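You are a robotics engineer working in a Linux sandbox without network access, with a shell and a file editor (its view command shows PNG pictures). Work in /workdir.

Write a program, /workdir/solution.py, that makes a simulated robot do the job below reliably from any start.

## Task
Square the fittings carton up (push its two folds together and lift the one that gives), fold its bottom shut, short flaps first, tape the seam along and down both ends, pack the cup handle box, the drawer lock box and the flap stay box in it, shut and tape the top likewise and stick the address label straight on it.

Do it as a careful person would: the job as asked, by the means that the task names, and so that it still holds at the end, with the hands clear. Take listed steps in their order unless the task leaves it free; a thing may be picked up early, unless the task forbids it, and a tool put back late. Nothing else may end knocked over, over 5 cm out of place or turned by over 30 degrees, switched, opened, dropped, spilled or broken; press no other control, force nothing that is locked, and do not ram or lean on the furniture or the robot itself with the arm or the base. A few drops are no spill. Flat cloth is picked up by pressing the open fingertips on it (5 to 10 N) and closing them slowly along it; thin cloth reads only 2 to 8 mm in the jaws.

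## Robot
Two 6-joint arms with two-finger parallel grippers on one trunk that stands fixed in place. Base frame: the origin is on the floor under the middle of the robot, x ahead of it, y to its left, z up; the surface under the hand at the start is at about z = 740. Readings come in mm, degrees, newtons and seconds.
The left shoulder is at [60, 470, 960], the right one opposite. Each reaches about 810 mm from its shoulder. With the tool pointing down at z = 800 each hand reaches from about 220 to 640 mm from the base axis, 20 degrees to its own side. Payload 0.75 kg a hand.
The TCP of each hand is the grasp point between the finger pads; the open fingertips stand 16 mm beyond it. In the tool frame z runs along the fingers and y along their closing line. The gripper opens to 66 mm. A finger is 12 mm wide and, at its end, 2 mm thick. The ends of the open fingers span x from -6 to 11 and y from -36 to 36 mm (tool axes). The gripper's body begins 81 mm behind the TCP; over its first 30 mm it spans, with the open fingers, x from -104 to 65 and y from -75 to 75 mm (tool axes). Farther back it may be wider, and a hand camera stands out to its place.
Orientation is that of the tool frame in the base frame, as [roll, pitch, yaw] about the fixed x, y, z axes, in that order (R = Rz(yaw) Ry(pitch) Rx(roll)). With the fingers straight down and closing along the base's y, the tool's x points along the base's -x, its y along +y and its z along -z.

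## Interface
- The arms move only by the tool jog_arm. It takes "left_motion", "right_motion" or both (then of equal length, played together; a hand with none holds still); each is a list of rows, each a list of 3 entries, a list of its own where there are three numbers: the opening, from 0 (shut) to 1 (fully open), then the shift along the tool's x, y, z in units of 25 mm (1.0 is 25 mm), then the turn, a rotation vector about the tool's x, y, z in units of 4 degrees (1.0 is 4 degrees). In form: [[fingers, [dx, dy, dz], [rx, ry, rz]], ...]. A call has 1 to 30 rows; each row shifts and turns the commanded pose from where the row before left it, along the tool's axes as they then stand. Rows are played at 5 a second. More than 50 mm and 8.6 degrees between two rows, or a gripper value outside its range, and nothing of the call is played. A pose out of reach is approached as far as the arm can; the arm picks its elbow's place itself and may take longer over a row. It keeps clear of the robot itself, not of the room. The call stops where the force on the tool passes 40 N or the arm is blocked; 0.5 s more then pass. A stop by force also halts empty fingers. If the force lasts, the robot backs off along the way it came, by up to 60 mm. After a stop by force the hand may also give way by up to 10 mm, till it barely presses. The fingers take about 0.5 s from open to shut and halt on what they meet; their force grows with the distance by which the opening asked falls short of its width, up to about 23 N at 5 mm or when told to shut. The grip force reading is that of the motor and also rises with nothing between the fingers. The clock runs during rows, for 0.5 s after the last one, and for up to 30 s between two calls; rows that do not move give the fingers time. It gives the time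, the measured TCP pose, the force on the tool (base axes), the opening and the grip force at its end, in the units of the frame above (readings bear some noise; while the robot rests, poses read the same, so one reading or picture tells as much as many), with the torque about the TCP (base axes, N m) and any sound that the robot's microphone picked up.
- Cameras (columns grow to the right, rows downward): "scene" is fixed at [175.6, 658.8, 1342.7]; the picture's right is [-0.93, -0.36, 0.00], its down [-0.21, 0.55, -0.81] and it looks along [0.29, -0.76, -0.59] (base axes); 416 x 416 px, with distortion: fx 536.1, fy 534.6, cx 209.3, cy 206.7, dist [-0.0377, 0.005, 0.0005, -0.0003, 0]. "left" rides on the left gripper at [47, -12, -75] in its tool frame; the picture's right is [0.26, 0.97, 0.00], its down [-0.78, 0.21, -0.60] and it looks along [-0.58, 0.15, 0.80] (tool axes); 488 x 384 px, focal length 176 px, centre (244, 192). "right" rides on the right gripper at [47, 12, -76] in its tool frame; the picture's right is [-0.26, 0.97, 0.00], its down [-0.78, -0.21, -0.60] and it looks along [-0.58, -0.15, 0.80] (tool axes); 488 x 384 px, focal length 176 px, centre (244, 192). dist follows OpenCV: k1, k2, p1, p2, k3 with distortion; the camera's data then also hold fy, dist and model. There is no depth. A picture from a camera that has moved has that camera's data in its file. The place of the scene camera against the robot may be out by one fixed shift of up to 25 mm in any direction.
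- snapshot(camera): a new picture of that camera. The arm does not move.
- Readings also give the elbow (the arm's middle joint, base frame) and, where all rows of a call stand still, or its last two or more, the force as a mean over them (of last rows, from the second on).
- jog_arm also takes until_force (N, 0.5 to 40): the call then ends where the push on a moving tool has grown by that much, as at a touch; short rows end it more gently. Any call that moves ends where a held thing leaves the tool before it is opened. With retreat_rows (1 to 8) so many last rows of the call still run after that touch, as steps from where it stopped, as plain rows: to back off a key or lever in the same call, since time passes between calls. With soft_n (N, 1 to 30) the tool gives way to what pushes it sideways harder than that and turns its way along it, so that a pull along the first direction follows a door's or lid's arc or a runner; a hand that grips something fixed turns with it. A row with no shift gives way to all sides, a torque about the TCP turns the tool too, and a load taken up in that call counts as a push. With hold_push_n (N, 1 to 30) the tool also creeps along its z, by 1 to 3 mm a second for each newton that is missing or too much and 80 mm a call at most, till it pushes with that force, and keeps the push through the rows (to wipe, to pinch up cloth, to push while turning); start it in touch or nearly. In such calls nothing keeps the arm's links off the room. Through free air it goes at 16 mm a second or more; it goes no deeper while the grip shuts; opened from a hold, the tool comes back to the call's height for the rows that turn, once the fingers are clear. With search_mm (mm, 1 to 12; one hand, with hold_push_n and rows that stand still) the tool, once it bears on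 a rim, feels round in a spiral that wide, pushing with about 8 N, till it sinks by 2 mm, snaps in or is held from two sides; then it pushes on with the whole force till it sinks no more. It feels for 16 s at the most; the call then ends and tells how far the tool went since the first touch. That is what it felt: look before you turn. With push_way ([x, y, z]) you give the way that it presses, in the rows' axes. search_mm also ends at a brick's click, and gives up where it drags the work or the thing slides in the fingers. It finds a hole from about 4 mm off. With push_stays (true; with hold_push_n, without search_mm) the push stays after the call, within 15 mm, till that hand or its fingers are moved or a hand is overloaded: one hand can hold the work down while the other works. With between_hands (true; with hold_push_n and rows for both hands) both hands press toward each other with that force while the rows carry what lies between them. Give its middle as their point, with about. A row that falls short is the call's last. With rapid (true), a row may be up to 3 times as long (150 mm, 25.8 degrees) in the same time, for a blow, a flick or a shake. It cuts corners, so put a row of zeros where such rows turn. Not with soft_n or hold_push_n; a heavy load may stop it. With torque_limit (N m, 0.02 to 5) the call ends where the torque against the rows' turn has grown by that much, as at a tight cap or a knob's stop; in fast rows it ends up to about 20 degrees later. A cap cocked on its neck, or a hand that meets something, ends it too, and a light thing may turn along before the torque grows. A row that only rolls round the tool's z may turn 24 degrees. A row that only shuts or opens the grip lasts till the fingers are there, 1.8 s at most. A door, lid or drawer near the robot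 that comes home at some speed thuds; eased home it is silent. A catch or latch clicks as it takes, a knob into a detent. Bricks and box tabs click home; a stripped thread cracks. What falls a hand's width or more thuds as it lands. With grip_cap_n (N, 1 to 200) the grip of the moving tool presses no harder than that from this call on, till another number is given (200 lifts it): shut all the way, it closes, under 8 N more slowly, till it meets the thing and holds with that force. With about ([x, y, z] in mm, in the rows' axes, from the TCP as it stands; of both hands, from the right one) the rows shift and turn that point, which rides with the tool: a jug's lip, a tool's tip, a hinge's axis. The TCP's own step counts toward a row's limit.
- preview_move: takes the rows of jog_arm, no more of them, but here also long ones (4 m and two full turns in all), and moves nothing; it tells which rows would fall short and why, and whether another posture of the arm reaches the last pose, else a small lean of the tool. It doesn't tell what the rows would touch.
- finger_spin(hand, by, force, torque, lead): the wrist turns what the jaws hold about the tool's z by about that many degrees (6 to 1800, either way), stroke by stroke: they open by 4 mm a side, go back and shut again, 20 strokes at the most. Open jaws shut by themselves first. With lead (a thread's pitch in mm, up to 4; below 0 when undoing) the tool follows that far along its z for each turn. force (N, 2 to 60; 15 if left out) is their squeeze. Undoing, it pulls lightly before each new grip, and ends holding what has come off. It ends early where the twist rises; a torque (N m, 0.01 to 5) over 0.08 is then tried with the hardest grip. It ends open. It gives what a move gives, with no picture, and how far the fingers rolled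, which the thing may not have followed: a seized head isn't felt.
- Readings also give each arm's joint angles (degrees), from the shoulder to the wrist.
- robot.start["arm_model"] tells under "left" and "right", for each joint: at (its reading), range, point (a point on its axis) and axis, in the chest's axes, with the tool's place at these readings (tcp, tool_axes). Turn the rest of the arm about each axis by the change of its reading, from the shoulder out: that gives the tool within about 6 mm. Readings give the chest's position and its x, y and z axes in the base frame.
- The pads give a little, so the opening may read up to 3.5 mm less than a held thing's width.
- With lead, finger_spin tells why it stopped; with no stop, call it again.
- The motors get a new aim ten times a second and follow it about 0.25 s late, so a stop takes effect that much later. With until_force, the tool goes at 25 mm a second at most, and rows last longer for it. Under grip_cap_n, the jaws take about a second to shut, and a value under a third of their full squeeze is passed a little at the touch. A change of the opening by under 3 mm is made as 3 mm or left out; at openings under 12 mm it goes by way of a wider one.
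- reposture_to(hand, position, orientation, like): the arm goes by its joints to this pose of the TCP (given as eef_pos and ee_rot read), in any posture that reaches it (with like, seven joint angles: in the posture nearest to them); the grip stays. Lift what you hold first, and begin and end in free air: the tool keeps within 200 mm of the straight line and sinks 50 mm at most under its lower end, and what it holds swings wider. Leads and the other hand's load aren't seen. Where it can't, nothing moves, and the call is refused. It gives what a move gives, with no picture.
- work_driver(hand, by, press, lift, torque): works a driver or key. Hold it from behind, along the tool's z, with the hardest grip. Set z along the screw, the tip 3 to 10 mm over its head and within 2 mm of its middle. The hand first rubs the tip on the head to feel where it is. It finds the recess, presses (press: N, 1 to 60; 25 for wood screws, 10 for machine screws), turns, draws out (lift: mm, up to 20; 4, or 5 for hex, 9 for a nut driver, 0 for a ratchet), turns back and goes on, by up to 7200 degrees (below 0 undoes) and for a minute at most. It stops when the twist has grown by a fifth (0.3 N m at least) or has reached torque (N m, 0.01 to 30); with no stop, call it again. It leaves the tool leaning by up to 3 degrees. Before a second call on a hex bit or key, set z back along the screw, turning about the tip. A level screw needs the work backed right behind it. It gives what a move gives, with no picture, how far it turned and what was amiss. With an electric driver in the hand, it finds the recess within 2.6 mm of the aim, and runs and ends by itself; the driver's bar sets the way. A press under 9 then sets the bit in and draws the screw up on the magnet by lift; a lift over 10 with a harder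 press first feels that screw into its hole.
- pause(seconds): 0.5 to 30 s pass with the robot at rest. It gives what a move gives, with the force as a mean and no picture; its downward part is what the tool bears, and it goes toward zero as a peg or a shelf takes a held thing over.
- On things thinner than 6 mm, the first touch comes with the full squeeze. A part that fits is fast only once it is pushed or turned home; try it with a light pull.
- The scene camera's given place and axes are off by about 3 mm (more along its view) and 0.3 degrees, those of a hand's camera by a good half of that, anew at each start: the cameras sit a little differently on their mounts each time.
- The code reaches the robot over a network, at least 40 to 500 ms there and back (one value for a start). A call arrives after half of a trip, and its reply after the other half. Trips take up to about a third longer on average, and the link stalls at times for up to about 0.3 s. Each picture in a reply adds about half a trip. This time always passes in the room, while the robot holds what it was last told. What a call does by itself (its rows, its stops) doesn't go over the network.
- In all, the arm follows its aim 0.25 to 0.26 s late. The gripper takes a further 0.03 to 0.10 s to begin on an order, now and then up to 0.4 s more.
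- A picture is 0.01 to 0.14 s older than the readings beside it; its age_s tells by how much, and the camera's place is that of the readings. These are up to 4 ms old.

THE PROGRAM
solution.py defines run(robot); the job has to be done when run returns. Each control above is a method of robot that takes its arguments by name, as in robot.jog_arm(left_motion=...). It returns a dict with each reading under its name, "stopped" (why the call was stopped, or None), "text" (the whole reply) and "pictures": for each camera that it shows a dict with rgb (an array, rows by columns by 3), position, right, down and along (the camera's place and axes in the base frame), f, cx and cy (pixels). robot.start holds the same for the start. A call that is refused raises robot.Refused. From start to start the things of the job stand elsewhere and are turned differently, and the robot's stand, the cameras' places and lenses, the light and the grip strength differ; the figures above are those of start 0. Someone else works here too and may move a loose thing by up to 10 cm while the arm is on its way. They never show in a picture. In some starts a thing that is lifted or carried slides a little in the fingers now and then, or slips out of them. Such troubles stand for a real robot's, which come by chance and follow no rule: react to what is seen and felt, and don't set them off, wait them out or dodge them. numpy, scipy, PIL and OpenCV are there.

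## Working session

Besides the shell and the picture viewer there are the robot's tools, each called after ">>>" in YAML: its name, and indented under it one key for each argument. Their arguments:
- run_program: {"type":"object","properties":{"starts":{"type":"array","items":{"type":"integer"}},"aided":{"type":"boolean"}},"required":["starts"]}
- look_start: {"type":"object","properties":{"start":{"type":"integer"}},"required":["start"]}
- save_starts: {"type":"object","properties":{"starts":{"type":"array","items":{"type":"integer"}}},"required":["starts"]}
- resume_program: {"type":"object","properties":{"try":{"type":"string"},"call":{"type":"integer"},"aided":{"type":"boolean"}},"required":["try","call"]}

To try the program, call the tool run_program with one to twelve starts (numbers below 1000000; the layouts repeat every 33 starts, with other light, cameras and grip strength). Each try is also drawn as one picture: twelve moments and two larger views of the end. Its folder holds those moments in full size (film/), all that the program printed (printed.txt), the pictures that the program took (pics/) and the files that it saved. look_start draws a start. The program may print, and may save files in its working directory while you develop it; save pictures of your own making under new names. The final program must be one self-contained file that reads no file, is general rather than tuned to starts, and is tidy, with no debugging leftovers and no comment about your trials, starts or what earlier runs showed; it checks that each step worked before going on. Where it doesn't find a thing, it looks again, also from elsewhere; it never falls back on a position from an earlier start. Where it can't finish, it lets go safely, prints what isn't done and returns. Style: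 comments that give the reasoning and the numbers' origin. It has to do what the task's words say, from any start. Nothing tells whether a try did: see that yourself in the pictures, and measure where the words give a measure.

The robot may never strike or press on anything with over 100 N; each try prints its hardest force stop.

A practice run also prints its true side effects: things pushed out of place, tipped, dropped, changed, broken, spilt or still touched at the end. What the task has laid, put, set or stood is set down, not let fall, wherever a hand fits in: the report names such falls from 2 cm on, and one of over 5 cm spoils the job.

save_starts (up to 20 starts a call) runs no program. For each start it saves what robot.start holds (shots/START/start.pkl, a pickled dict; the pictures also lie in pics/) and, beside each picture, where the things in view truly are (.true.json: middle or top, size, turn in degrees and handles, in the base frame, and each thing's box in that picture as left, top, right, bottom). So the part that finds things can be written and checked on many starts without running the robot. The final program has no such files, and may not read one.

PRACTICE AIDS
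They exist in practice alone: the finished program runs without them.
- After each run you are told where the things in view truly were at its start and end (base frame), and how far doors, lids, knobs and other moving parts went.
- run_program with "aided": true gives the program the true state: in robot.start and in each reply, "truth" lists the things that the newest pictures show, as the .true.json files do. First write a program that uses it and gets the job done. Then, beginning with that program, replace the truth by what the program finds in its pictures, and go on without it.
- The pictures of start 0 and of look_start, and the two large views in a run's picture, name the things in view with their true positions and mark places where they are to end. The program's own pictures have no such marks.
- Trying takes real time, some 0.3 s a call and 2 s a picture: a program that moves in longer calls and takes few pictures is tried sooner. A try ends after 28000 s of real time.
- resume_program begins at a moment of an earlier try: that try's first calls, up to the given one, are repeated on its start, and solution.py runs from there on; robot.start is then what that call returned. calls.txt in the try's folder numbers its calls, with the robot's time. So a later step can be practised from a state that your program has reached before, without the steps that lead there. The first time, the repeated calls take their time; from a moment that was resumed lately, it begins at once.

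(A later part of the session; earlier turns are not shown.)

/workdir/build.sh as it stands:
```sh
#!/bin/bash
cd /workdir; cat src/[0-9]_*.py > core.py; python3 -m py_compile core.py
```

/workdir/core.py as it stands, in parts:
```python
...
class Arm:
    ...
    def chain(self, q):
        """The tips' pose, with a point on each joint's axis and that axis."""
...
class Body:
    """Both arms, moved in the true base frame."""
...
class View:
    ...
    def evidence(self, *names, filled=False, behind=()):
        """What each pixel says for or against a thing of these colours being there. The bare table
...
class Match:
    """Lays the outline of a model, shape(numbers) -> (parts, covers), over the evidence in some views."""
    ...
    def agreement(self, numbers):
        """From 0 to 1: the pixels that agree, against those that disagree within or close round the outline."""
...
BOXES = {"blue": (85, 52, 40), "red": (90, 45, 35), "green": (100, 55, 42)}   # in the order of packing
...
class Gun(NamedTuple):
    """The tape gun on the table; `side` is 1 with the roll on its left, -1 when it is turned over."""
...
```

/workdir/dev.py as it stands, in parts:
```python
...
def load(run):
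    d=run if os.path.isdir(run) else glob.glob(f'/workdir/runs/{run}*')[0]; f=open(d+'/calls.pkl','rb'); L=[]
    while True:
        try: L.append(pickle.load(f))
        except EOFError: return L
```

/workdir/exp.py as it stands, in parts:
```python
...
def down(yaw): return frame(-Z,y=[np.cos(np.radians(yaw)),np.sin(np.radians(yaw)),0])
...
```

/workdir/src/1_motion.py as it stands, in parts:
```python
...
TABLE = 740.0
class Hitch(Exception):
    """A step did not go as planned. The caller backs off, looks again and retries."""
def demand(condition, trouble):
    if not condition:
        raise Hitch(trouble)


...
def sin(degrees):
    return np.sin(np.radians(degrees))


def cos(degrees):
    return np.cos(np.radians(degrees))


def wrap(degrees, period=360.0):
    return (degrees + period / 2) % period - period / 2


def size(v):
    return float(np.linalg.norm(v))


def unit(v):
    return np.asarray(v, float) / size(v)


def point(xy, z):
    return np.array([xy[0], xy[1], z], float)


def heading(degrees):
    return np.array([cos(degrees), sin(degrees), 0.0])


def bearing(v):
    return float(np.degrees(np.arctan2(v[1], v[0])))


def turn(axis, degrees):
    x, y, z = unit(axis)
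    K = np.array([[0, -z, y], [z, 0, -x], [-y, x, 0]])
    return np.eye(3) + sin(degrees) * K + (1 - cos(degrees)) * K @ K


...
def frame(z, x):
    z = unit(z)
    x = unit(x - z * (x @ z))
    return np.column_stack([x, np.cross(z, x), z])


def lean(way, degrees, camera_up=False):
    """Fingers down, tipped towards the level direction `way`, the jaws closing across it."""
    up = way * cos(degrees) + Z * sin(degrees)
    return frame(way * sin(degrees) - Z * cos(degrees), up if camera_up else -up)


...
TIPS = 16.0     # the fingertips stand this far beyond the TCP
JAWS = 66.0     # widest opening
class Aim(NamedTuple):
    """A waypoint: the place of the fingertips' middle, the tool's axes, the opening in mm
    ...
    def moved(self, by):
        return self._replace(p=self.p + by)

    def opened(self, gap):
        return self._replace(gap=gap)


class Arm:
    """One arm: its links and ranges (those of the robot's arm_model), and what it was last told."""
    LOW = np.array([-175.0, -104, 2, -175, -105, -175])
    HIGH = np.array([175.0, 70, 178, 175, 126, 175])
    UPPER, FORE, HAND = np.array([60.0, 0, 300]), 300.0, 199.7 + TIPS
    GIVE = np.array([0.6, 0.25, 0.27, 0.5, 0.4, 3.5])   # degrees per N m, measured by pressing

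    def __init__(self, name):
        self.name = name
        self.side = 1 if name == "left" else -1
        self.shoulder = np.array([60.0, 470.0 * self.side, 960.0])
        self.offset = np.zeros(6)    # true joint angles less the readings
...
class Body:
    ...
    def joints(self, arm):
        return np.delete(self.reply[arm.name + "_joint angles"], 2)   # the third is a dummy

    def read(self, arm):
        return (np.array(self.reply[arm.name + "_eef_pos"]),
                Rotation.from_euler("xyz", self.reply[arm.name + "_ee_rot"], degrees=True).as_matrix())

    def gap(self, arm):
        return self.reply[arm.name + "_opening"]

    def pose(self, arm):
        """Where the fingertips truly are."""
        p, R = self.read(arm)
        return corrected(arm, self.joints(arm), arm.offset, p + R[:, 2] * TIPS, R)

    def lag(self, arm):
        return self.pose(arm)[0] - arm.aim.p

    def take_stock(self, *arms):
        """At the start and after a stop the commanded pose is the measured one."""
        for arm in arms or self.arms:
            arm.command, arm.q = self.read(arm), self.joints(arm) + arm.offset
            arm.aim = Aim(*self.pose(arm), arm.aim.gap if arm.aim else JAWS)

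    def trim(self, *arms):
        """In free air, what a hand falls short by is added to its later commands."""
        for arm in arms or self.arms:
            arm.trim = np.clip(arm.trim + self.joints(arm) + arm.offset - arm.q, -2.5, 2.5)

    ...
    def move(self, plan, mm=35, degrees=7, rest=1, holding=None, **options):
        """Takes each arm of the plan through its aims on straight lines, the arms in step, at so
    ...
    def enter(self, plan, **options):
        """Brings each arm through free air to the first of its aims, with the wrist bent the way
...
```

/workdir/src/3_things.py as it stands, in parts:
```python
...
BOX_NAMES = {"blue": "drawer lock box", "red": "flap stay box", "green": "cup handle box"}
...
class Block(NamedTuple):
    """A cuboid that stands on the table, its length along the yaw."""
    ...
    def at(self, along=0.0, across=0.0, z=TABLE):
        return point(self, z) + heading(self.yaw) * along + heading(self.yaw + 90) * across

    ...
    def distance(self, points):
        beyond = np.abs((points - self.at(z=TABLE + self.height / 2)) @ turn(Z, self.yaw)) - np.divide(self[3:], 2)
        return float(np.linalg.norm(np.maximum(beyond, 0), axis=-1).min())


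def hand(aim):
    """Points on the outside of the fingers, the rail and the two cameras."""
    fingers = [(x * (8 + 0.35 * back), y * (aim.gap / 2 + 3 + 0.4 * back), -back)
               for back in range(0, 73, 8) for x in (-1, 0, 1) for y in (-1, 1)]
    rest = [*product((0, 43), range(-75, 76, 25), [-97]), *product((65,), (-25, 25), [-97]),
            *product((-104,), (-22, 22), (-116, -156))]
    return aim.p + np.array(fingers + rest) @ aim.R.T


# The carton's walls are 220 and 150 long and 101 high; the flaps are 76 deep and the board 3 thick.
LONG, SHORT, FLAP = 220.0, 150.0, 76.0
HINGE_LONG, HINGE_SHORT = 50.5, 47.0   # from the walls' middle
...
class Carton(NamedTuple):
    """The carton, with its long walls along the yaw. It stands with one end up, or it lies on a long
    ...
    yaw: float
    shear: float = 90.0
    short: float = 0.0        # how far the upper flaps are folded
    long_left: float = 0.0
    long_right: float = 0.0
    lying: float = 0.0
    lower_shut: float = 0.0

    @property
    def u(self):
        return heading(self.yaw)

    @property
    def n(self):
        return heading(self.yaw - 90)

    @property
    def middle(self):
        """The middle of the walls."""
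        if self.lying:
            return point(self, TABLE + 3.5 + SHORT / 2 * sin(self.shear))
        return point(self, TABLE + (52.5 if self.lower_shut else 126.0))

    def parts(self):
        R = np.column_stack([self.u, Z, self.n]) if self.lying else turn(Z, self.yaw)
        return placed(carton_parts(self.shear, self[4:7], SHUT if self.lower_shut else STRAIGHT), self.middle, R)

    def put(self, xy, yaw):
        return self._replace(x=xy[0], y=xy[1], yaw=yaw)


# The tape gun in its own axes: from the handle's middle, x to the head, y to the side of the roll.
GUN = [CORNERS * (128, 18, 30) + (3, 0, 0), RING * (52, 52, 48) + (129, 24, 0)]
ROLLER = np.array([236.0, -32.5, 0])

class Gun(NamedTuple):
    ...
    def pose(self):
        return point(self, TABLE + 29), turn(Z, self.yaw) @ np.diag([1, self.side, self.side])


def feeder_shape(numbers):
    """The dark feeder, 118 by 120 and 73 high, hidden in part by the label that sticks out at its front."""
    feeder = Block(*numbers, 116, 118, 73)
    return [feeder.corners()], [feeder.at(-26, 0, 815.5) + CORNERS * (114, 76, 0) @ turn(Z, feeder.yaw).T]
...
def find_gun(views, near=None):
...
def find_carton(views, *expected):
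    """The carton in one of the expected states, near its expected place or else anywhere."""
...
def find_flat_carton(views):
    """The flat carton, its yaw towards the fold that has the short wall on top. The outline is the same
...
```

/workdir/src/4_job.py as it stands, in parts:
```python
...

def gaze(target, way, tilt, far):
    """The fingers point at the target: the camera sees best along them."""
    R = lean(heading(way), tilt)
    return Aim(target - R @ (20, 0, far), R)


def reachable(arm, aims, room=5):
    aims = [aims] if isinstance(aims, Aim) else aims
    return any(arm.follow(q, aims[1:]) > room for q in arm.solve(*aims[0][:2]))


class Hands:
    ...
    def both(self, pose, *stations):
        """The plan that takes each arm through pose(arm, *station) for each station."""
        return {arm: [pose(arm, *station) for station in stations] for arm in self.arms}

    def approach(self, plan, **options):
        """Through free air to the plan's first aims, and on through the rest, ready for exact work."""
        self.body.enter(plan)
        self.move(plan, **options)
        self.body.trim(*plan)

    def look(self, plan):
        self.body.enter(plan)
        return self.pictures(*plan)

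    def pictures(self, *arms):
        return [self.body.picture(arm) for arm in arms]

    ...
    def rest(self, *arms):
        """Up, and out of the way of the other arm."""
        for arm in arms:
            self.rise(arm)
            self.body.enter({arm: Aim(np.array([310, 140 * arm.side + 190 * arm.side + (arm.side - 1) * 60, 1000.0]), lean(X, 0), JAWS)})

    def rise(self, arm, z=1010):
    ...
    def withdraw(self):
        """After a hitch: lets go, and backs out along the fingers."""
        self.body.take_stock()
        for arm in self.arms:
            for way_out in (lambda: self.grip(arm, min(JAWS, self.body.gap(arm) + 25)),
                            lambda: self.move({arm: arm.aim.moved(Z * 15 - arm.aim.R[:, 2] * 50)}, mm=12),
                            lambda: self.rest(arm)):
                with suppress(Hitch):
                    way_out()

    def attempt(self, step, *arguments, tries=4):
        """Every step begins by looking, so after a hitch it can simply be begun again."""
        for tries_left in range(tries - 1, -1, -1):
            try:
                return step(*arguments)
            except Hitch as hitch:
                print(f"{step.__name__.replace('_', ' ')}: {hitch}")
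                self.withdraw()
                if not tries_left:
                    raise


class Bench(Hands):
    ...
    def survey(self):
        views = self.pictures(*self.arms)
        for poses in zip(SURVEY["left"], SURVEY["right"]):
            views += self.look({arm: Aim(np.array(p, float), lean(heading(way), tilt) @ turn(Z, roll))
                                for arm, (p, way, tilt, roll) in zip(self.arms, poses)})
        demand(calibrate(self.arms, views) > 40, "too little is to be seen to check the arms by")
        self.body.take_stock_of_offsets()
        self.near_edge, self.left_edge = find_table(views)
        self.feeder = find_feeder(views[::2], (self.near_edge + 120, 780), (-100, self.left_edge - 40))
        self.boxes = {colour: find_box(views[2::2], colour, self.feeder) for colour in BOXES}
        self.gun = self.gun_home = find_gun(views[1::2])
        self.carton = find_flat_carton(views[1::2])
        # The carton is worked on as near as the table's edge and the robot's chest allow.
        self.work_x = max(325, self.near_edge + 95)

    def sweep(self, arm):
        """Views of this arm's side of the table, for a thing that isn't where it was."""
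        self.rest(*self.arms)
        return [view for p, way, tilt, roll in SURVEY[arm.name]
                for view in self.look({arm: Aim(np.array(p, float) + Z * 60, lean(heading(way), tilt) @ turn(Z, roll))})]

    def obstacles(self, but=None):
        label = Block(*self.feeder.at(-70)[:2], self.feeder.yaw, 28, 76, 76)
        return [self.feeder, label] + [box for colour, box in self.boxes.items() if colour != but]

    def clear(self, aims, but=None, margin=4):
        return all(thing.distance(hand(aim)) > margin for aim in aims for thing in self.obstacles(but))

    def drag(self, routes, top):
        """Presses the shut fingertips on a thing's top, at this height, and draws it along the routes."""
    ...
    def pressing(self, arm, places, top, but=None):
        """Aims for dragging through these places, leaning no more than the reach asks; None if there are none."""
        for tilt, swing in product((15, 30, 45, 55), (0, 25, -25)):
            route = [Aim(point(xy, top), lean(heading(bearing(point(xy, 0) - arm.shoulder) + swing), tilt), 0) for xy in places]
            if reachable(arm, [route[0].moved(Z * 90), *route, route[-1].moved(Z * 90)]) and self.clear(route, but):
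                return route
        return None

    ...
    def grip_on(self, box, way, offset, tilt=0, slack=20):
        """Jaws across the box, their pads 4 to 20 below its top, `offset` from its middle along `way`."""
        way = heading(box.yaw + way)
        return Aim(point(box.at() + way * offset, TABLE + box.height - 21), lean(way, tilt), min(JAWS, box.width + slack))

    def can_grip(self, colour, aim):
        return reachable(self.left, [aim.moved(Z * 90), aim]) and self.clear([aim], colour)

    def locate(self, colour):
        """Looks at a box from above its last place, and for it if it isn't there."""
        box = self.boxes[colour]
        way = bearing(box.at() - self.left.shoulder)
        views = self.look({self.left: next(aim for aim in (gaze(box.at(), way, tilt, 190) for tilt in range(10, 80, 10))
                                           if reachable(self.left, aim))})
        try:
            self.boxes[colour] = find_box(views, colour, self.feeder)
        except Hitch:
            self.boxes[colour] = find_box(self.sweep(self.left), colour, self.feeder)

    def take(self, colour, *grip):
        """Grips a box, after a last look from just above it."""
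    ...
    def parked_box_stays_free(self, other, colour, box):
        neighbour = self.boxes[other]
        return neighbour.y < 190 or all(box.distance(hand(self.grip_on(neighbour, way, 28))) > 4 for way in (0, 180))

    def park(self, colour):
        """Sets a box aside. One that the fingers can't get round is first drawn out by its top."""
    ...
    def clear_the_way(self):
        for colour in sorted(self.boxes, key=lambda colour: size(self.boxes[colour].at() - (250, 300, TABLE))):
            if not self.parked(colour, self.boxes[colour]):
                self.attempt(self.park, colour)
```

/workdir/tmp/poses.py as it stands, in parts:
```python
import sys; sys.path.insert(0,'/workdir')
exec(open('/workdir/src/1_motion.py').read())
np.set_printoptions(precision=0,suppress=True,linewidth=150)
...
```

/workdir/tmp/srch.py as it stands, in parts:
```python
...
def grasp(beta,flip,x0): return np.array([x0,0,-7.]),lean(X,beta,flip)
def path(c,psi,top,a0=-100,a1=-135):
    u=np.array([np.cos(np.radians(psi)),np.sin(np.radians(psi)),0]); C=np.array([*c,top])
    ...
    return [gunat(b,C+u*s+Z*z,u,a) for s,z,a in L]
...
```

View /workdir/start0/pics/000_scene.png

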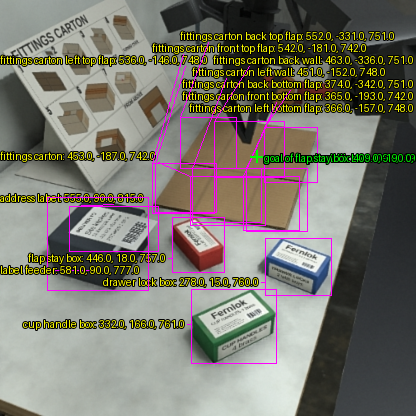

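```bash
cd /workdir && python3 - <<'E'
import re
s=open('src/1_motion.py').read()
s=s.replace('''    LOW = np.array([-175.0, -104, 2, -175, -105, -175])
''','''    LOW = np.array([-175.0, -104, 26, -175, -105, -175])   # the elbow is kept 15 degrees off straight
''')
s=s.replace('''        for arm in arms or self.arms:
            arm.command, arm.q = self.read(arm), self.joints(arm) + arm.offset
            arm.aim = Aim(*self.pose(arm), arm.aim.gap if arm.aim else JAWS)
''','''        for arm in arms or self.arms:
            arm.command = self.read(arm)
            self.reckon(arm)

    def reckon(self, arm):
        arm.q, arm.aim = self.joints(arm) + arm.offset, Aim(*self.pose(arm), arm.aim.gap if arm.aim else JAWS)
''')
open('src/1_motion.py','w').write(s)

s=open('src/3_things.py').read()
old=s[s.index('def hand(aim):'):s.index("# The carton's walls are")]
new='''# Points on the outside of a hand, from the fingertips: a finger's wedge, with the jaws shut, and the rest.
FINGER = np.array([(x * (8 + 0.35 * back), 3 + 0.4 * back, -back) for back in range(0, 73, 8) for x in (-1, 0, 1)])
HAND = np.array([*product((0, 43), range(-75, 76, 25), [-97]),                 # the fingers' rail
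                 *product([65], (-25, 25), [-97]),                             # the camera
                 *product([-104], (-22, 22), (-116, -156)),                    # the housing opposite it
                 *product((-30, 30), (-30, 30), (-140, -180, -220, -245))])    # the wrist


def hand(aims):
    return np.concatenate([aim.p + points @ aim.R.T for aim in aims
                           for finger in [FINGER + Y * aim.gap / 2] for points in (finger, finger * (1, -1, 1), HAND)])


'''
s=s.replace(old,new)
s=s.replace('''    def parts(self):
        R = np.column_stack''','''    @property
    def top(self):
        """The middle of the upper end, once that is shut."""
        return self.middle + Z * (HINGE_LONG + 3.5)

    def block(self):
        """What it takes up of the room, flaps and all."""
        corners = (np.concatenate(self.parts()) - point(self, TABLE)) @ turn(Z, self.yaw)
        return Block(*self[:3], *2 * np.abs(corners[:, :2]).max(0), corners[:, 2].max())

    def parts(self):
        R = np.column_stack''')
s=s.replace('''        return self._replace(x=xy[0], y=xy[1], yaw=yaw)
''','''        return self._replace(x=xy[0], y=xy[1], yaw=yaw)

    def towards(self, goal, share):
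        x, y, yaw = np.add(self[:3], np.subtract(goal[:3], self[:3]) * share)
        return self.put((x, y), yaw)
''')
s=s.replace('''        return point(self, TABLE + 29), turn(Z, self.yaw) @ np.diag([1, self.side, self.side])
''','''        return point(self, TABLE + 29), turn(Z, self.yaw) @ np.diag([1, self.side, self.side])

    def blocks(self):
        p, R = self.pose()
        return [Block(*(p + R @ middle)[:2], self.yaw, *sides) for middle, sides in (((3, 0, 0), (130, 20, 45)), ((160, 18, 0), (180, 130, 58)))]
''')
open('src/3_things.py','w').write(s)

s=open('src/4_job.py').read()
s=s.replace('''        self.body.take_stock_of_offsets()
''','''        for arm in self.arms:
            self.body.reckon(arm)
''')
s=s.replace('''            self.body.enter({arm: Aim(np.array([310, 140 * arm.side + 190 * arm.side + (arm.side - 1) * 60, 1000.0]), lean(X, 0), JAWS)})
''','''        self.body.enter({arm: Aim(np.array(REST[arm.name]), lean(X, 0), JAWS) for arm in arms})
''')
s=s.replace('''

def gaze(target''','''REST = {"left": (310, 330, 1000.0), "right": (310, -450, 1000.0)}
PLATE = Block(60, 0, 0, 240, 1300, 150)   # the arms' base plate, with the 20 mm that the robot keeps from it


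def gaze(target''')
s=s.replace('''    return Aim(target - R @ (20, 0, far), R)
''','''    return Aim(target - R @ (20, 0, far), R, JAWS)
''')
s=s.replace('''    def pictures(self, *arms):''','''    def vantage(self, arm, target, way, tilt, far=210):
        """The pose for a look at the target that comes nearest to this way and tilt."""
        for swing, by in sorted(product(range(-60, 61, 15), range(-20, 51, 10)), key=size):
            aim = gaze(target, way + swing, tilt + by, far)
            if reachable(arm, aim, 10):
                return aim
        raise Hitch(f"the {arm.name} hand can't get a look at {target.round()}")

    def pictures(self, *arms):''')
s=s.replace('''        return [self.feeder, label] + [box for colour, box in self.boxes.items() if colour != but]

    def clear(self, aims, but=None, margin=4):
        return all(thing.distance(hand(aim)) > margin for aim in aims for thing in self.obstacles(but))
''','''        return [self.feeder, label, *self.gun.blocks()] + [box for colour, box in self.boxes.items() if colour != but]

    def clear(self, aims, but=None, margin=4):
        points = hand(aims)
        return all(thing.distance(points) > margin for thing in [PLATE, *self.obstacles(but)])
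''')
s=s.replace('''        way = bearing(box.at() - self.left.shoulder)
        views = self.look({self.left: next(aim for aim in (gaze(box.at(), way, tilt, 190) for tilt in range(10, 80, 10))
                                           if reachable(self.left, aim))})
''','''        views = self.look({self.left: self.vantage(self.left, box.at(), bearing(box.at() - self.left.shoulder), 10, 190)})
''')
s=s.replace("box.distance(hand(self.grip_on(neighbour, way, 28)))","box.distance(hand([self.grip_on(neighbour, way, 28)]))")
s=s.replace('''        self.carton = find_flat_carton(views[1::2])
        # The carton is worked on as near as the table's edge and the robot's chest allow.
        self.work_x = max(325, self.near_edge + 95)
''','''        self.carton = find_flat_carton(views[1::2])
''')
open('src/4_job.py','w').write(s)
E
cat > src/5_carton.py <<'E'


class Folder(Bench):
    """Moving and folding the carton. A script is a list of (plan, mm a row): its first plan leads through
    free air to just short of the carton. Scripts depend on the carton's place alone, so they also serve to
    find a place where the hands can do them."""

    guesses = ()   # the states that the carton may be in, if it has been touched since it was last seen

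    def see(self):
        """Looks at the carton from both ends."""
        if self.guesses:
            block = self.guesses[0].block()
            target, way = block.at(z=TABLE + max(block.height - 70, 0)), np.clip(wrap(block.yaw - 100, 180) + 100, 70, 135)
            self.views = self.look({arm: self.vantage(arm, target, way + 90 + 90 * arm.side, 40) for arm in self.arms})
            self.carton, self.guesses = find_carton(self.views, *self.guesses), ()
        return self.carton

    def fits(self, script):
        routes = {arm: [aim for plan, _ in script for aim in plan.get(arm, ())] for arm in self.arms}
        return all(self.clear(aims) and reachable(arm, aims, 4) for arm, aims in routes.items() if aims)

    def suits(self, carton, *scripts):
        """It stands with its middle well on the table, touches nothing, and the hands can do these scripts."""
        rim = carton.block().rim()
        return (carton.x > self.near_edge + 80 and all(thing.distance(rim) > 8 for thing in [PLATE, *self.obstacles()])
                and all(self.fits(script(carton)) for script in scripts))

    def place_for(self, scripts, xy, yaw):
        """The place nearest to xy that suits with 8 mm to spare, which is how well the carton can be set down."""
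        for shift in sorted(product(range(-60, 121, 10), range(-150, 151, 10)), key=size):
            if all(self.suits(self.carton.put(np.add(xy, shift) + spare, yaw), *scripts) for spare in ((8, 0), (-8, 0), (0, 8), (0, -8))):
                return self.carton.put(np.add(xy, shift), yaw)
        raise Hitch("there is no room to work on the carton")

    def in_place(self, scripts, xy, yaw):
        """Whether the carton lies well for these scripts. If not, it is moved towards a place where it does."""
        carton = self.carton
        if abs(wrap(carton.yaw - yaw)) < 6 and self.suits(carton, *scripts):
            return True
        goal = self.place_for(scripts, xy, carton.yaw + wrap(yaw - carton.yaw))
        if carton.lying and carton.shear < 60:
            self.drag_flat(goal)
        elif carton.lying or carton.long_left + carton.long_right > 20:
            self.work(self.carrying(carton, goal), goal)
        else:
            self.work(self.towing(carton, goal), goal)
        return False

    def begin(self, script, *outcomes):
        """Goes to the beginning of a script and makes sure that the carton is still there."""
        plan = script[0][0]
        self.rest(*(arm for arm in self.arms if arm not in plan))
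        self.guesses = (self.carton,)
        self.approach(plan)
        demand(still_there(self.pictures(*plan), self.carton), "the carton has been moved")
        self.guesses = *outcomes, self.carton

    def perform(self, script, **options):
        for plan, mm in script:
            self.move(plan, mm, 5, **options)

    def work(self, script, *outcomes):
        self.begin(script, *outcomes)
        self.perform(script[1:])

    # ---- moving it

    def drag_flat(self, goal):
        """Two fingertips turn it by 50 degrees at a time; if the left hand can't reach, the right one fetches it."""
        by = np.clip(goal.yaw - self.carton.yaw, -50, 50)
        goal, top = goal._replace(yaw=self.carton.yaw + by), TABLE + 7
        middles = {share: self.carton.towards(goal, share).middle for share in np.linspace(0, 1, 5)}
        routes = {arm: self.pressing(arm, [middle + 100 * arm.side * heading(90 + by * (share - 0.5)) for share, middle in middles.items()], top)
                  for arm in self.arms}
        if not all(routes.values()):
            routes, goal = {self.right: self.pressing(self.right, middles.values(), top)}, goal._replace(yaw=self.carton.yaw)
            demand(routes[self.right], "the carton is out of reach")
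        self.begin([({arm: [route[0].moved(Z * 90)] for arm, route in routes.items()}, 35)], goal)
        self.drag(routes, top)

    def towing(self, carton, goal):
        """The right hand pinches the near long flap. That turns an open carton without shearing it."""
        def pinch(share, up, gap):
            there = carton.towards(goal, share)
            return Aim(there.top - there.n * 77 + Z * (42 + up), lean(there.u, 0), gap)

        return [({self.right: [pinch(*station) for station in stations]}, mm) for stations, mm in (
            ([(0, 75, 40), (0, 45, 40)], 35), ([(0, 0, 40)], 15), ([(0, 0, 0)] * 3, 15),
            ([(share, 0.5, 0) for share in np.linspace(0, 1, 7)[1:]], 15), ([(1, 0, 33)] * 3, 15), ([(1, 70, 33)], 30))]

    def carrying(self, carton, goal, rolls=(0, 0), lifts=(32, 32), hold=np.zeros(3)):
        """The open fingertips of both hands clamp the short walls, `hold` off their middle, and slide the carton
        or roll it about the line between them, just clear of the table. The hands come in `lifts` off the level."""
        corners = np.concatenate(carton.parts()) - carton.middle - hold
        end = goal.middle + turn(Z, goal.yaw - carton.yaw) @ turn(carton.u, rolls[1] - rolls[0]) @ hold

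        def clamp(arm, share, up, apart, force=0):
            roll, lift = (a + (b - a) * share for a, b in (rolls, lifts))
            u, lowest = carton.towards(goal, share).u, (corners @ turn(carton.u, roll - rolls[0])[2]).min()
            p = point((carton.middle + hold) * (1 - share) + end * share, TABLE - lowest + up)
            return Aim(p + u * arm.side * apart, turn(u, roll) @ lean(-u * arm.side, 90 - lift), JAWS, -u * arm.side * force)

        up = 4 if rolls[0] == rolls[1] else 12
        return [(self.both(clamp, (0, 80, 155), (0, 0, 140)), 35),
                (self.both(clamp, (0, 0, 116), (0, 0, 112, 15)), 8),
                (self.both(clamp, *((share, up, 112, 15) for share in np.linspace(0, 1, 7))), 12),
                (self.both(clamp, (1, 0, 112, 15)), 6),
                (self.both(clamp, (1, 0, 112), (1, 0, 140)), 10),
                (self.both(clamp, (1, 110, 170)), 35)]

    def rolled(self, carton):
        """A quarter turn: the tube onto its top flaps, and once its bottom is taped, back and over onto that."""
        if carton.lying:
            return carton._replace(lying=0, shear=90, yaw=90)
        return Carton(carton.x, carton.y, 90, lying=1, lower_shut=1)

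    def rolling(self, carton):
        if not carton.lying:
            return self.carrying(carton, self.rolled(carton), (90, 0), (0, 15))
        if carton.lower_shut:   # held high, for the fingers' rail stands on end
            return self.carrying(carton, self.rolled(carton), (90, 0), (0, 25), 25 * Z + 20 * carton.n)
        return self.carrying(carton, self.rolled(carton), (0, 90), (15, 15))

    def roll(self):
        if self.in_place([self.rolling], (320, -165), 90):
            self.work(self.rolling(self.carton), self.rolled(self.carton))

    # ---- squaring it

    def squaring(self, carton):
        """The left fingertips hold one fold on the table, the right ones push against the other and lift it.
        The creases spring back by 45 degrees, so the walls are bent on to their stop at 135: the hands keep
        squeezing the two folds together while the carton rocks up on the fold between them."""
        u, first = carton.u, max(carton.shear - 5, 0)
        held = point(carton, 746) + u * (112 + 75 * cos(carton.shear))
        pivot = point(held - u * 222, 744)

        def press(arm, angle, inwards, up=0):
            if arm is self.left:
                return Aim(held - u * min(inwards if angle == first else 10, 10) + Z * up, lean(-u, 48), JAWS)
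            return Aim(pivot + 151 * (Z * sin(angle) - u * cos(angle)) + u * inwards + Z * up, lean(u, 40), JAWS)

        def squeeze(arm, angle, rocked, lift, inwards=3, up=0):
            wall, foot = Z * sin(angle - rocked) - u * cos(angle - rocked), pivot - 12 * u - Z
            folds = foot + 222 * (u * cos(rocked) + Z * sin(rocked)) + 7 * wall, foot + 150 * wall
            along = unit(folds[1] - folds[0]) * inwards
            if arm is self.left:
                R = lean(-u, 90 - lift)
                return Aim(folds[0] + along + 6 * R[:, 0] + Z * up, R, JAWS)
            return Aim(folds[1] - along + Z * up / 3, lean(u, 40 + 0.7 * rocked), JAWS)

        lifting = ((10, 20), (20, 20), (30, 20), (40, 15), (50, 5), (70, 0), (85, 0), (97, 0))
        return [(self.both(press, (first, -14, 120), (first, -14, 25)), 35),
                (self.both(press, (first, -14)), 8),
                (self.both(press, (first, 10)), 5),
                (self.both(press, *(station for station in lifting if station[0] > first)), 8),
                (self.both(squeeze, (104, 6, 33), (112, 12, 22), (122, 17, 12), (132, 21, 6), (137, 22, 5, 8)), 7),
                (self.both(squeeze, (125, 15, 14), (112, 7, 28), (100, 1, 38), (90, 0, 40, 0), (84, 0, 40, -10)), 7),
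                (self.both(squeeze, (84, 0, 40, -55, 150)), 35)]

    def square(self):
        carton = self.carton
        if self.in_place([self.squaring], (325, -240), 90):
            open_by = 75 * (cos(carton.shear) - cos(83)) - 12
            self.work(self.squaring(carton), *(carton.put(point(carton, 0) + carton.u * open_by * shear / 83, carton.yaw)._replace(shear=shear)
                                               for shear in (83, 35)))

    def true_up(self):
        """Spread fingertips that clamp the short walls set these square to the long ones."""
        def script(carton):
            return self.carrying(carton, carton, lifts=(15, 15))

        if self.in_place([script], (325, -150), 90):
            self.work(script(self.carton), self.carton._replace(shear=90))

    # ---- folding the flaps

    def folding_short(self, carton):
        """Each hand's inner finger folds a short flap in. A flap springs back to about half the angle that it was
        bent to, so the jaws then straddle the wall and pinch the flap against it: from 160 degrees it ends level."""
        def straddle(arm, out, up, gap=48, tilt=0, push=np.zeros(2)):
            way = carton.u * arm.side
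            R = turn(np.cross(Z, way), tilt)
            return Aim(carton.middle + way * out + Z * (HINGE_SHORT + up) + R @ way * gap / 2, R @ lean(carton.n, 0), gap,
                       -way * push[0] - Z * push[1])

        def fold(arm, angle):
            far, face = 50 - angle / 8, np.array([cos(angle), sin(angle)])
            return straddle(arm, *(111 - far * sin(angle), far * cos(angle)) + 4 * face, 48, 18 - angle / 7, 3 * face)

        return [(self.both(straddle, (165, 110, 48, 18), (140, 55, 48, 18)), 35),
                (self.both(straddle, (121, 50, 48, 18)), 10),
                (self.both(fold, *zip(range(15, 91, 15))), 10),
                (self.both(straddle, (73, -10), (73, -33)), 8),
                (self.both(straddle, (86, -33, 30), *[(96, -33, 17)] * 3), 4),
                (self.both(straddle, (73, -33), (73, -33), (73, 37), (100, 110, 48, 20)), 10)]

    def fold_short_flaps(self):
        if self.in_place([self.folding_short], (325, -60), 90):
            self.work(self.folding_short(self.carton), self.carton._replace(short=88))

    def folding_long(self, carton):
        """Both long flaps at once, so that the pushes cancel: they take 7 N each, and the carton weighs about 1 N."""
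        def fold(arm, angle, force, far, off=4):
            out = carton.n * arm.side
            way, face = Z * cos(angle) - out * sin(angle), out * cos(angle) + Z * sin(angle)
            return Aim(carton.middle + Z * HINGE_LONG + out * 77 + way * far + face * off, lean(-Y * arm.side, 45), 0, -face * force)

        return [(self.both(fold, (0, 0, 125, 30), (0, 0, 62, 30)), 35),
                *((self.both(fold, (angle, 7.5 * min(angle / 12, 1), 64 - angle / 10)), 6) for angle in (0, 10, 18, 27, 38, 50, 63, 77, 90)),
                (self.both(fold, (90, 5, 55), (75, 4, 55), (60, 2, 55), (40, 0, 55, 8), (30, 0, 70, 40)), 10)]

    def fold_long_flaps(self):
        """The carton is first turned to where it will be taped, for with these flaps folded it has no handle."""
        if self.in_place([self.folding_long, self.taping], (355, -115), 135):
            carton, extra = self.carton, 0.0
            script = self.folding_long(carton)
            self.begin(script, carton._replace(long_left=47, long_right=47))
            for plan, mm in script[1:-1]:
                # The left arm is pushed across its first joint, which is soft: it adds 0.14 N for each mm that it trails.
                self.move({**plan, self.left: [aim._replace(push=aim.push - carton.n * extra) for aim in plan[self.left]]}, mm)
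                extra += 0.14 * self.body.lag(self.left) @ carton.n * self.left.aim.push.any()
            self.perform(script[-1:])
E
cat > src/6_tape.py <<'E'


HANDLE = 18.0   # the gun's handle, between the jaws


class Taper(Folder):
    """The tape gun, in the right hand."""

    # Where the fingertips are on the gun, in its axes. The hand leans towards the head, so that the gun
    # can hang from it; from a grip straight across the handle it would swing down and creep out.
    usual_grasp = grasp = np.array([41.0, 0, -18]), lean(X, 45, camera_up=True)

    def see_gun(self):
        arm, gun = self.right, self.gun
        views = self.look({arm: self.vantage(arm, point(gun, TABLE) + 70 * heading(gun.yaw), gun.yaw, 0, 230)})
        try:
            self.gun = find_gun(views, gun)
        except Hitch:
            self.gun = find_gun(self.sweep(arm))

    def shift_gun(self, goal):
        """Draws the gun over the table by its handle, unless it lies near enough to the goal."""
        def on(gun, up, gap):
            return Aim(point(gun, TABLE + 8 + up) + 35 * heading(gun.yaw), lean(heading(gun.yaw), 0), gap)

        arm = self.right
        for _ in range(4):
            self.see_gun()
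            if size(np.subtract(self.gun, goal)[:2]) < 15 and abs(wrap(self.gun.yaw - goal.yaw)) < 8:
                return
            self.approach({arm: [on(self.gun, 130, JAWS), on(self.gun, 55, JAWS)]})
            self.gun = find_gun(self.pictures(arm), self.gun)
            self.move({arm: on(self.gun, 0, JAWS)}, 15)
            self.grip(arm)
            self.move({arm: on(goal, 1, 0)}, 12, 5, holding=HANDLE)
            self.gun = goal
            self.grip(arm, JAWS)
            self.move({arm: on(goal, 120, JAWS)})
        raise Hitch("the tape gun won't lie where it should")

    def gun_at(self, p, R, gap=0):
        return Aim(p + R @ self.grasp[0], R @ self.grasp[1], gap)

    def roller_at(self, p, way, angle, push=np.zeros(3)):
        """The roller's middle at p, rolling along `way`; at -90 degrees the gun hangs straight down."""
        R = frame(np.cross(Z, way), way * cos(angle) + Z * sin(angle))
        aim = self.gun_at(p - R @ ROLLER, R)
        return aim._replace(push=push, at=p - aim.p)

    def raising(self):
        """Up by the handle while the head stays on the table, then low over it and round towards the carton."""
        p, R = self.gun.pose()
        head = point(p + R[:, 0] * 248, TABLE)
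        swing = [self.gun_at(head + turn(R[:, 1], angle) @ (p - head) + Z * min(angle, 3), turn(R[:, 1], angle) @ R) for angle in range(0, 61, 10)]
        return swing, [swing[-1].moved(30 * Z - 50 * R[:, 0])] + [
            self.roller_at(np.array([x, y, z]), heading(way), angle)
            for x, y, z, way, angle in ((480, -540, 790.0, -30, -80), (440, -480, 800.0, 30, -90), (450, -400, 800.0, 90, -90))]

    def reaching(self):
        grip = self.gun_at(*self.gun.pose(), JAWS)
        way = heading(self.gun.yaw)
        return [Aim(grip.p + 110 * Z + 35 * way, lean(way, 20, camera_up=True), JAWS), grip.moved(35 * Z), grip]

    def take_gun(self):
        arm = self.right
        # With the handle nearer than 400, the leaning hand would touch the robot's base plate.
        self.shift_gun(self.gun_home._replace(x=max(self.gun_home.x, 405)))
        self.grasp = self.usual_grasp
        above, near, grip = self.reaching()
        self.body.enter({arm: [above, near, grip, *sum(self.raising(), [])]})
        self.approach({arm: near}, mm=20)
        self.move({arm: grip}, 10, rest=2)
        self.grip(arm)
        demand(abs(self.body.gap(arm) - HANDLE + 2) < 5, "the tape gun isn't in the jaws")
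        (p, R), (tips, axes) = self.gun.pose(), self.body.pose(arm)
        self.grasp = (tips - p) @ R * (1, 0, 1), R.T @ grip.R
        swing, carry = self.raising()
        self.move({arm: swing[1:]}, 15, 4, holding=HANDLE)
        self.move({arm: carry}, 30, 6, holding=HANDLE)

    def lay_gun_down(self):
        arm = self.right
        swing, carry = self.raising()
        self.move({arm: carry[::-1]}, 30, 6, holding=HANDLE)
        self.move({arm: swing[::-1]}, 15, 4, holding=HANDLE)
        self.grip(arm, JAWS)
        self.move({arm: self.reaching()[1::-1]})

    def taping(self, carton):
        """The left hand holds the flaps shut, at first astride the seam and then beside it. The roller, 12 in radius,
        runs up one end wall, along the seam and down the other; the tape takes hold from about 5 N on. The gun leans
        more and more ahead, so that the roller meets the far wall and the blade stays off the tape."""
        u, n, top = carton.u, carton.n, carton.top

        def astride(up, force=0):
            return Aim(top + 80 * u + up * Z, lean(-u, 40), JAWS, -force * Z)

        def beside(up, force=0, along=20, across=52):
            return Aim(top + along * u + across * n + up * Z, lean(heading(carton.yaw + 115), 55), 0, -force * Z)

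        def roll(*stations):
            return {self.right: [self.roller_at(top + along * u + up * Z, u, angle, force * (u * cos(way) + Z * sin(way)))
                                 for along, up, angle, force, way in stations]}

        return [({self.left: [astride(65)]}, 35),
                (roll((-170, -58, -90, 0, 0), (-137, -58, -90, 0, 0)), 15),
                ({self.left: [astride(40, 5), astride(20, 12), astride(3, 14)]}, 8),
                (roll((-124, -58, -90, 0, 0), *[(-124, -58, -90, 11, 0)] * 2), 4),
                (roll((-124, -20, -90, 12, 0), (-124, -8, -90, 10, 0)), 8),
                # The push eases at the corner, or the roller would shoot over it and the blade cut.
                (roll((-124, -2, -90, 5, 0), (-124, 6, -90, 3, 0), (-122, 15, -90, 2, 0), (-113, 14, -90, 2, -45), (-108, 12, -90, 8, -80)), 4),
                (roll((-20, 12, -90, 8, -90)), 10),
                ({self.left: [astride(3), astride(60), beside(90, 0, 100, 90), beside(25)]}, 30),
                ({self.left: [beside(4, 12)]}, 8),
                (roll((30, 12, -115, 8, -90), (80, 12, -150, 8, -90)), 16),
                (roll((100, 12, -150, 8, -90), (122, 10, -150, 6, -90), (124, -8, -150, 9, 180), (124, -58, -150, 9, 180)), 5),
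                # Tipping the gun back brings the blade onto the tape.
                (roll(*((124, -58, angle, 7, 180) for angle in (-138, -130, -124, -116))), 8),
                (roll((150, -58, -116, 0, 0), (160, 50, -100, 0, 0), (-170, 50, -90, 0, 0)), 30),
                ({self.left: [beside(4), beside(90, 0, 60, 100)]}, 30)]

    def tape(self):
        if self.in_place([self.taping], (355, -115), 135):
            carton = self.carton
            self.rest(*self.arms)
            self.take_gun()
            script = self.taping(carton)
            self.approach(script[0][0])
            self.pictures(self.left)
            self.approach(script[1][0], holding=HANDLE)
            self.pictures(self.left)
            self.guesses = carton._replace(long_left=90, long_right=90), carton
            for plan, mm in script[2:]:
                self.move(plan, mm, 4, holding=HANDLE * (self.right in plan))
            self.lay_gun_down()
            self.taped = self.see().long_left > 80
E
cat > src/7_run.py <<'E'


# Where each box goes: along and across the carton, the floor's height there, the grip's distance from the box's
# middle, and the hand's tilt and roll. The short flaps swing down to 55 from the middle, so two boxes lie side by
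# side there and the third on top of them. The tilt lifts the hand's housing over the long flap.
PACKING = {"blue": (-27, 36, 747, 28, 20, 0), "red": (33, 36, 747, 28, 20, -4), "green": (0, 12, 786, 10, 0, 0)}


class Job(Taper):
    taped = labelled = False

    def __init__(self, robot):
        super().__init__(robot)
        self.boxes = {}

    def stowing(self, carton, colour):
        box, (along, across, floor, offset, tilt, roll) = self.boxes[colour], PACKING[colour]
        R = turn(carton.n, roll) @ lean(carton.n, tilt)
        height = floor + (box.length / 2 + offset) * sin(tilt) + (box.height - 5) * cos(tilt)
        aim = Aim(point(carton.middle + along * carton.u + across * carton.n, height) + TIPS * R[:, 2], R, 0)
        above, free = aim.moved(Z * (990 - height)), aim.opened(box.width + 8)
        return [({self.left: aims}, mm) for aims, mm in (
            ([above.moved(220 * carton.u), above], 30), ([aim.moved(40 * Z)], 15), ([aim, aim], 6),
            ([free] * 3, 6), ([above.opened(free.gap)], 20))]

    def pack(self):
        colour, arm = next(iter(self.boxes)), self.left
        if self.in_place([lambda carton: self.stowing(carton, colour), self.folding_short], (305, -20), 90):
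            self.rest(*self.arms)
            self.park(colour)
            box, offset = self.boxes[colour], PACKING[colour][3]
            ways = [way for way in (0, 180) if self.can_grip(colour, self.grip_on(box, way, offset))]
            demand(ways, f"the {BOX_NAMES[colour]} can't be gripped")
            self.take(colour, min(ways, key=lambda way: abs(wrap(box.yaw + way + 20))), offset)
            script = self.stowing(self.carton, colour)
            self.move({arm: [arm.aim.moved(Z * 90), *script[0][0][arm]]}, 30, holding=box.width)
            self.body.trim(arm)
            self.pictures(arm)
            self.perform(script[1:3], holding=box.width)
            self.perform(script[3:])
            self.pictures(arm)
            del self.boxes[colour]
            self.guesses = (self.carton,)

    def peeling(self, pitch):
        way = heading(self.feeder.yaw)
        end = self.feeder.at(-83, 0, 815)
        return [({self.left: [pinch(end + along * way + up * Z, way, tilt, gap) for along, up, tilt, gap in stations]}, mm) for stations, mm in (
            ([(-60, 70, pitch + 10, 26), (-25, 10, pitch, 26)], 35), ([(-10, 0, pitch, 26), (14, -1, pitch, 26)], 8),
            ([(14, -1, pitch, 0)] * 4, 8), ([(-15, 5, pitch, 0)], 5), ([(-50, 50, pitch, 0), (-70, 130, 30, 0)], 8))]

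    def labelling(self, carton):
        way = -carton.u
        end = carton.top + 33 * carton.n + 57 * way

        def lay(angle, up=0, gap=0, back=0):
            return pinch(end - way * (100 * cos(angle) + back) + Z * (100 * sin(angle) + up), way, 50, gap)

        def dab(along, up, force=0):
            return Aim(end - along * way + up * Z, lean(heading(carton.yaw - 35), 35), 0, -force * Z)

        return [({self.left: [lay(60, 50), lay(60, 30)], self.right: [dab(-70, 90), dab(-50, 60)]}, 35),
                ({self.left: [lay(angle) for angle in (60, 48, 30, 15, 7)]}, 6),
                ({self.right: [dab(15, 28), dab(15, 2, 6)]}, 10),
                ({self.left: [lay(7, 0, 13)] * 3 + [lay(7, 2, 13, 35)]}, 4),
                ({self.left: [lay(7, 80, 13, 90)]}, 30),
                ({self.right: [dab(*station) for before, along in ((15, 45), (45, 75), (75, 102))
                               for station in ((before, 12), (along, 12), (along, 2, 8), (along, 2, 8))]}, 8),
                ({self.right: [dab(102, 12), dab(0, 90)]}, 30)]

    def label(self):
        def room_to_peel(carton):
            aims = [aim for plan, _ in self.peeling(25) for aim in plan[self.left]]
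            return self.labelling(carton) if carton.block().distance(hand(aims)) > 10 else [({self.left: [Aim(PLATE.at(), np.eye(3), 0)]}, 0)]

        if self.in_place([room_to_peel], (345, -130), 135):
            self.rest(*self.arms)
            arm = self.left
            self.look({arm: self.vantage(arm, self.feeder.at(-40, 0, 815), self.feeder.yaw, 15, 150)})
            script = self.peeling(25)
            self.body.enter({arm: [aim for plan, _ in script for aim in plan[arm]]})
            self.approach(script[0][0])
            self.pictures(arm)
            self.perform(script[1:])
            self.pictures(arm)
            script = self.labelling(self.carton)
            self.approach(script[0][0])
            self.pictures(*self.arms)
            self.perform(script[1:])
            self.guesses = (self.carton,)
            self.labelled = True

    def put_gun_back(self):
        self.rest(*self.arms)
        self.shift_gun(self.gun_home)
        self.rest(self.right)

    def next_step(self):
        """What the carton, as it is seen, needs next."""
        carton = self.see()
        if carton.lying:
            self.taped = False
            return self.square if carton.shear < 70 else self.roll
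        if carton.lower_shut and self.boxes:
            return self.pack
        if carton.short < 45:
            return self.true_up if abs(carton.shear - 90) > 3 else self.fold_short_flaps
        if min(carton.long_left, carton.long_right) < 20:
            return self.fold_long_flaps
        if not self.taped:
            return self.tape
        if not carton.lower_shut:
            return self.roll
        return None if self.labelled else self.label

    def prepare(self):
        self.attempt(self.survey)
        self.clear_the_way()
        self.rest(*self.arms)
        self.guesses = (self.carton,)

    def finish(self):
        for _ in range(60):
            step = self.attempt(self.next_step)
            if not step:
                return self.attempt(self.put_gun_back)
            try:
                step()
            except Hitch as hitch:
                print(f"{step.__name__.replace('_', ' ')}: {hitch}")
                self.withdraw()
        raise Hitch("too many steps have gone wrong")


def pinch(p, way, pitch, gap):
    """The fingers point along `way` and down by the pitch, one above the other."""
    return Aim(p, frame(way * cos(pitch) - Z * sin(pitch), np.cross(Z, way)), gap)


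def run(robot):
    job = Job(robot)
    try:
        job.prepare()
        job.finish()
    except Hitch as hitch:
        print(f"The job isn't done: {hitch}")
E
cat >> src/3_things.py <<'E'


def still_there(views, carton):
    return Match(views, [view.evidence("card") for view in views], lambda carton: (carton.parts(),)).agreement(carton) > 0.0
E
./build.sh && wc -l core.py
```

```text
1535 core.py
```

```bash
cd /workdir && cat > dry2.py <<'E'
"""kinematic dry run of core.py on the true layouts: python3 dry2.py [-v] layouts..."""
import sys,pickle,time,traceback
sys.path.insert(0,'/workdir')
import numpy as np, core
from core import *
np.set_printoptions(precision=0,suppress=True,linewidth=200)
LAY=pickle.load(open('/workdir/tmp/lay2.pkl','rb'))
EDGE={15:228,29:240,13:268,20:268,25:268,10:315}
V='-v' in sys.argv
class W: pass
def world(k):
    e,T=LAY[k]; w=W(); w.edge=(EDGE.get(k,215),e[1])
    f=T['label feeder']; w.feeder=Block(*f['centre'][:2],wrap(f['yaw']+90,180),118,120,75)
    w.boxes={c:Block(*T[n]['centre'][:2],T[n]['yaw'],*BOXES[c]) for c,n in BOX_NAMES.items()}
    g=T.get('red tape gun'); w.gun=Gun(*g['handles'][0][:2],g['yaw']) if g else Gun(350,-600,5)
    c=T['fittings carton']; u=heading(c['yaw']+180); w.carton=Carton(*(np.array(c['centre'])-75*u)[:2],(c['yaw']+180)%360,shear=3,lying=1)
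    w.leaf=None
    for n,t in T.items():
        if 'leaflet' in n: w.leaf=t
    return w
class Fake:
    class Refused(Exception): pass
    start=pickle.load(open('/workdir/shots/0/start.pkl','rb'))
J=None; NOTES=[]; STEP=['']; FREE=[False]; STAT=dict(t=0,calls=0,pics=0)
def note(s):
    key=(STEP[0],s.split('@')[0])
    if key not in [n[0] for n in NOTES]: NOTES.append((key,f'   !! {STEP[0]}: {s}'))
def dense(aim):
    return hand([aim])
def check(free):
    if not hasattr(J,'feeder'): return
    P={a:dense(a.aim) for a in J.arms}
    for a in J.arms:
        if not a.moving: continue
        p=P[a]; body=p[-len(HAND):]; at=f'@{a.aim.p}'
        if body[:,2].min()<TABLE+3: note(f'{a.name} body table {at}')
        for name,b in [('plate',PLATE),('feeder',J.feeder),('label',J.obstacles()[1])]+[('gun',g) for g in J.gun.blocks() if not(a is J.right and STEP[0] in('tape','put_gun_back'))]+[(c,b) for c,b in J.boxes.items() if c!=getattr(J,'busy',None)]:
            if b.distance(p)<1 and not(name in('label','feeder') and STEP[0]=='label' and not free): note(f'{a.name} hits {name} {"free" if free else ""} {at}')
        if free:
            c=J.guesses[0] if J.guesses else J.carton
            if c.block().distance(p)<2: note(f'{a.name} hits carton free {at}')
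        room=a.room(a.q)
        if room<1: note(f'{a.name} room @{room:.0f} q{a.q} {a.aim.p}')
    d=np.linalg.norm(P[J.left][:,None]-P[J.right][None],axis=2).min()
    if d<22: note(f'hands close @{d:.0f} {J.left.aim.p} {J.right.aim.p}')
def play(s,rows,options):
    for a in s.arms: a.moving=a in rows[0][1]
    for leg,row in rows:
        for a,(aim,q) in row.items():
            if size(q-a.q)>45: note(f'{a.name} joint jump @{a.q} {q}')
            a.aim,a.q=aim,q
        check(FREE[0])
    STAT['t']+=len(rows)*0.2+0.9; STAT['calls']+=1
def call(s,name,**k):
    a=s.left if k['hand']=='left' else s.right; q1=np.delete(k['like'],2); q0=a.q.copy(); aim=a.aim
    for b in s.arms: b.moving=b is a
    if V: print('      repost',a.name,q0,'->',q1)
    for t in np.linspace(0,1,15):
        q=q0+(q1-q0)*t; a.aim=Aim(*a.chain(q)[:2],aim.gap); a.q=q
        r=a.room; a.room=lambda q:99; check(True); del a.room
    a.aim,a.q=aim,q0; s.reply=dict(s.reply,stopped=None); STAT['t']+=3; STAT['calls']+=1; STAT['rep']=STAT.get('rep',0)+1
_enter=Body.enter
def enter(s,*a,**k):
    FREE[0]=True
    try: return _enter(s,*a,**k)
    finally: FREE[0]=False
def picture(s,arm): STAT['pics']+=1; STAT['t']+=0.4
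Body.play=play; Body.call=call; Body.enter=enter; Body.picture=picture; Body.trim=lambda s,*a:None
_pose=Body.pose
Body.pose=lambda s,a:(a.aim.p,a.aim.R) if a.aim else _pose(s,a)
_stock=Body.take_stock
Body.take_stock=lambda s,*a:None if s.left.aim else _stock(s)
_reck=Body.reckon
Body.reckon=lambda s,a:None if a.aim else _reck(s,a)
_demand=demand
def dem(c,t):
    if not any(x in t for x in('jaws','left the fingers')): _demand(c,t)
core.demand=dem
core.calibrate=lambda *a:300
core.find_table=lambda v:WORLD.edge
core.find_feeder=lambda *a,**k:WORLD.feeder
core.find_box=lambda v,c,f,near=None,**k:near or J.boxes.get(c) or WORLD.boxes[c]
core.find_gun=lambda v,near=None:near or WORLD.gun
core.find_flat_carton=lambda v:WORLD.carton
core.find_carton=lambda v,*e:e[0]
core.still_there=lambda *a:True
for extra in getattr(sys.modules.get('dryx') or __import__('dryx'),'PATCH'): extra(core,lambda:J)
def wrapstep(name):
    f=getattr(Job,name)
    def g(s,*a,**k):
        old=STEP[0]; STEP[0]=name
        if name in('park','take'): s.busy=a[0]
        if V: print('  ',name,*a,np.array(getattr(s,'carton',())),f"t{STAT['t']:.0f}")
        try: return f(s,*a,**k)
        finally: STEP[0]=old if name in('park','take','see') else name
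    g.__name__=name; setattr(Job,name,g)
for n in 'park take square roll true_up fold_short_flaps fold_long_flaps tape pack label put_gun_back'.split(): wrapstep(n)
_wd=Job.withdraw
def wd(s): raise SystemExit
Job.withdraw=wd
if __name__=='__main__':
  for k in [int(a) for a in sys.argv[1:] if a!='-v'] or range(33):
    WORLD=world(k); NOTES.clear(); STAT.update(t=0,calls=0,pics=0,rep=0); t0=time.time(); J=Job(Fake()); ok='ok'
    try: J.prepare(); J.finish()
    except SystemExit: ok='FAILED'
    except Exception: ok='CRASH'; traceback.print_exc()
    print(k,ok,{a:round(b) for a,b in STAT.items()},f'cpu {time.time()-t0:.0f}')
    for n in NOTES: print(n[1])
E
echo "PATCH=[]" > dryx.py; python3 - <<'E'
import pickle
L=pickle.load(open('/workdir/tmp/lay2.pkl','rb'))
print([k for k in L if 'red tape gun' not in L[k][1]]); print([ (n,t) for n,t in L[27][1].items() if 'leaf' in n or 'gun' in n])
E
python3 dry2.py -v 27
```

```text
[0, 1, 2, 5, 6, 7, 8, 9, 10, 11, 12, 13, 17, 18, 21, 22, 23, 25, 26, 27, 28, 29, 30, 31, 32]
[('leaflet', {'name': 'leaflet', 'centre': [739.0, -230.0, 873.0], 'size': [420.0, 193.0, 265.0], 'yaw': -90.0, 'tilt': 0, 'foot_top_z': [740.0, 1005.0], 'box': [30, -4, 208, 155]})]
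   park green [ 380. -230.   90.    3.    0.    0.    0.    1.    0.] t21
   take green 180 0 0 20 [ 380. -230.   90.    3.    0.    0.    0.    1.    0.] t24
   park red [ 380. -230.   90.    3.    0.    0.    0.    1.    0.] t42
   take red 0 0 0 20 [ 380. -230.   90.    3.    0.    0.    0.    1.    0.] t45
   square [ 380. -230.   90.    3.    0.    0.    0.    1.    0.] t80
   square [ 325. -240.   90.    3.    0.    0.    0.    1.    0.] t97
   roll [ 325. -186.   90.   83.    0.    0.    0.    1.    0.] t128
   roll [ 340. -165.   90.   83.    0.    0.    0.    1.    0.] t145
   fold_short_flaps [ 340. -165.   90.   90.    0.    0.    0.    0.    0.] t167
   fold_short_flaps [325. -60.  90.  90.   0.   0.   0.   0.   0.] t191
   fold_long_flaps [325. -60.  90.  90.  88.   0.   0.   0.   0.] t215
   fold_long_flaps [ 355. -115.  135.   90.   88.    0.    0.    0.    0.] t237
   tape [ 355. -115.  135.   90.   88.   47.   47.    0.    0.] t264
tape: the right hand can't work at [ 481. -593.  861.]
27 FAILED {'t': 287, 'calls': 113, 'pics': 55, 'rep': 0} cpu 2
```

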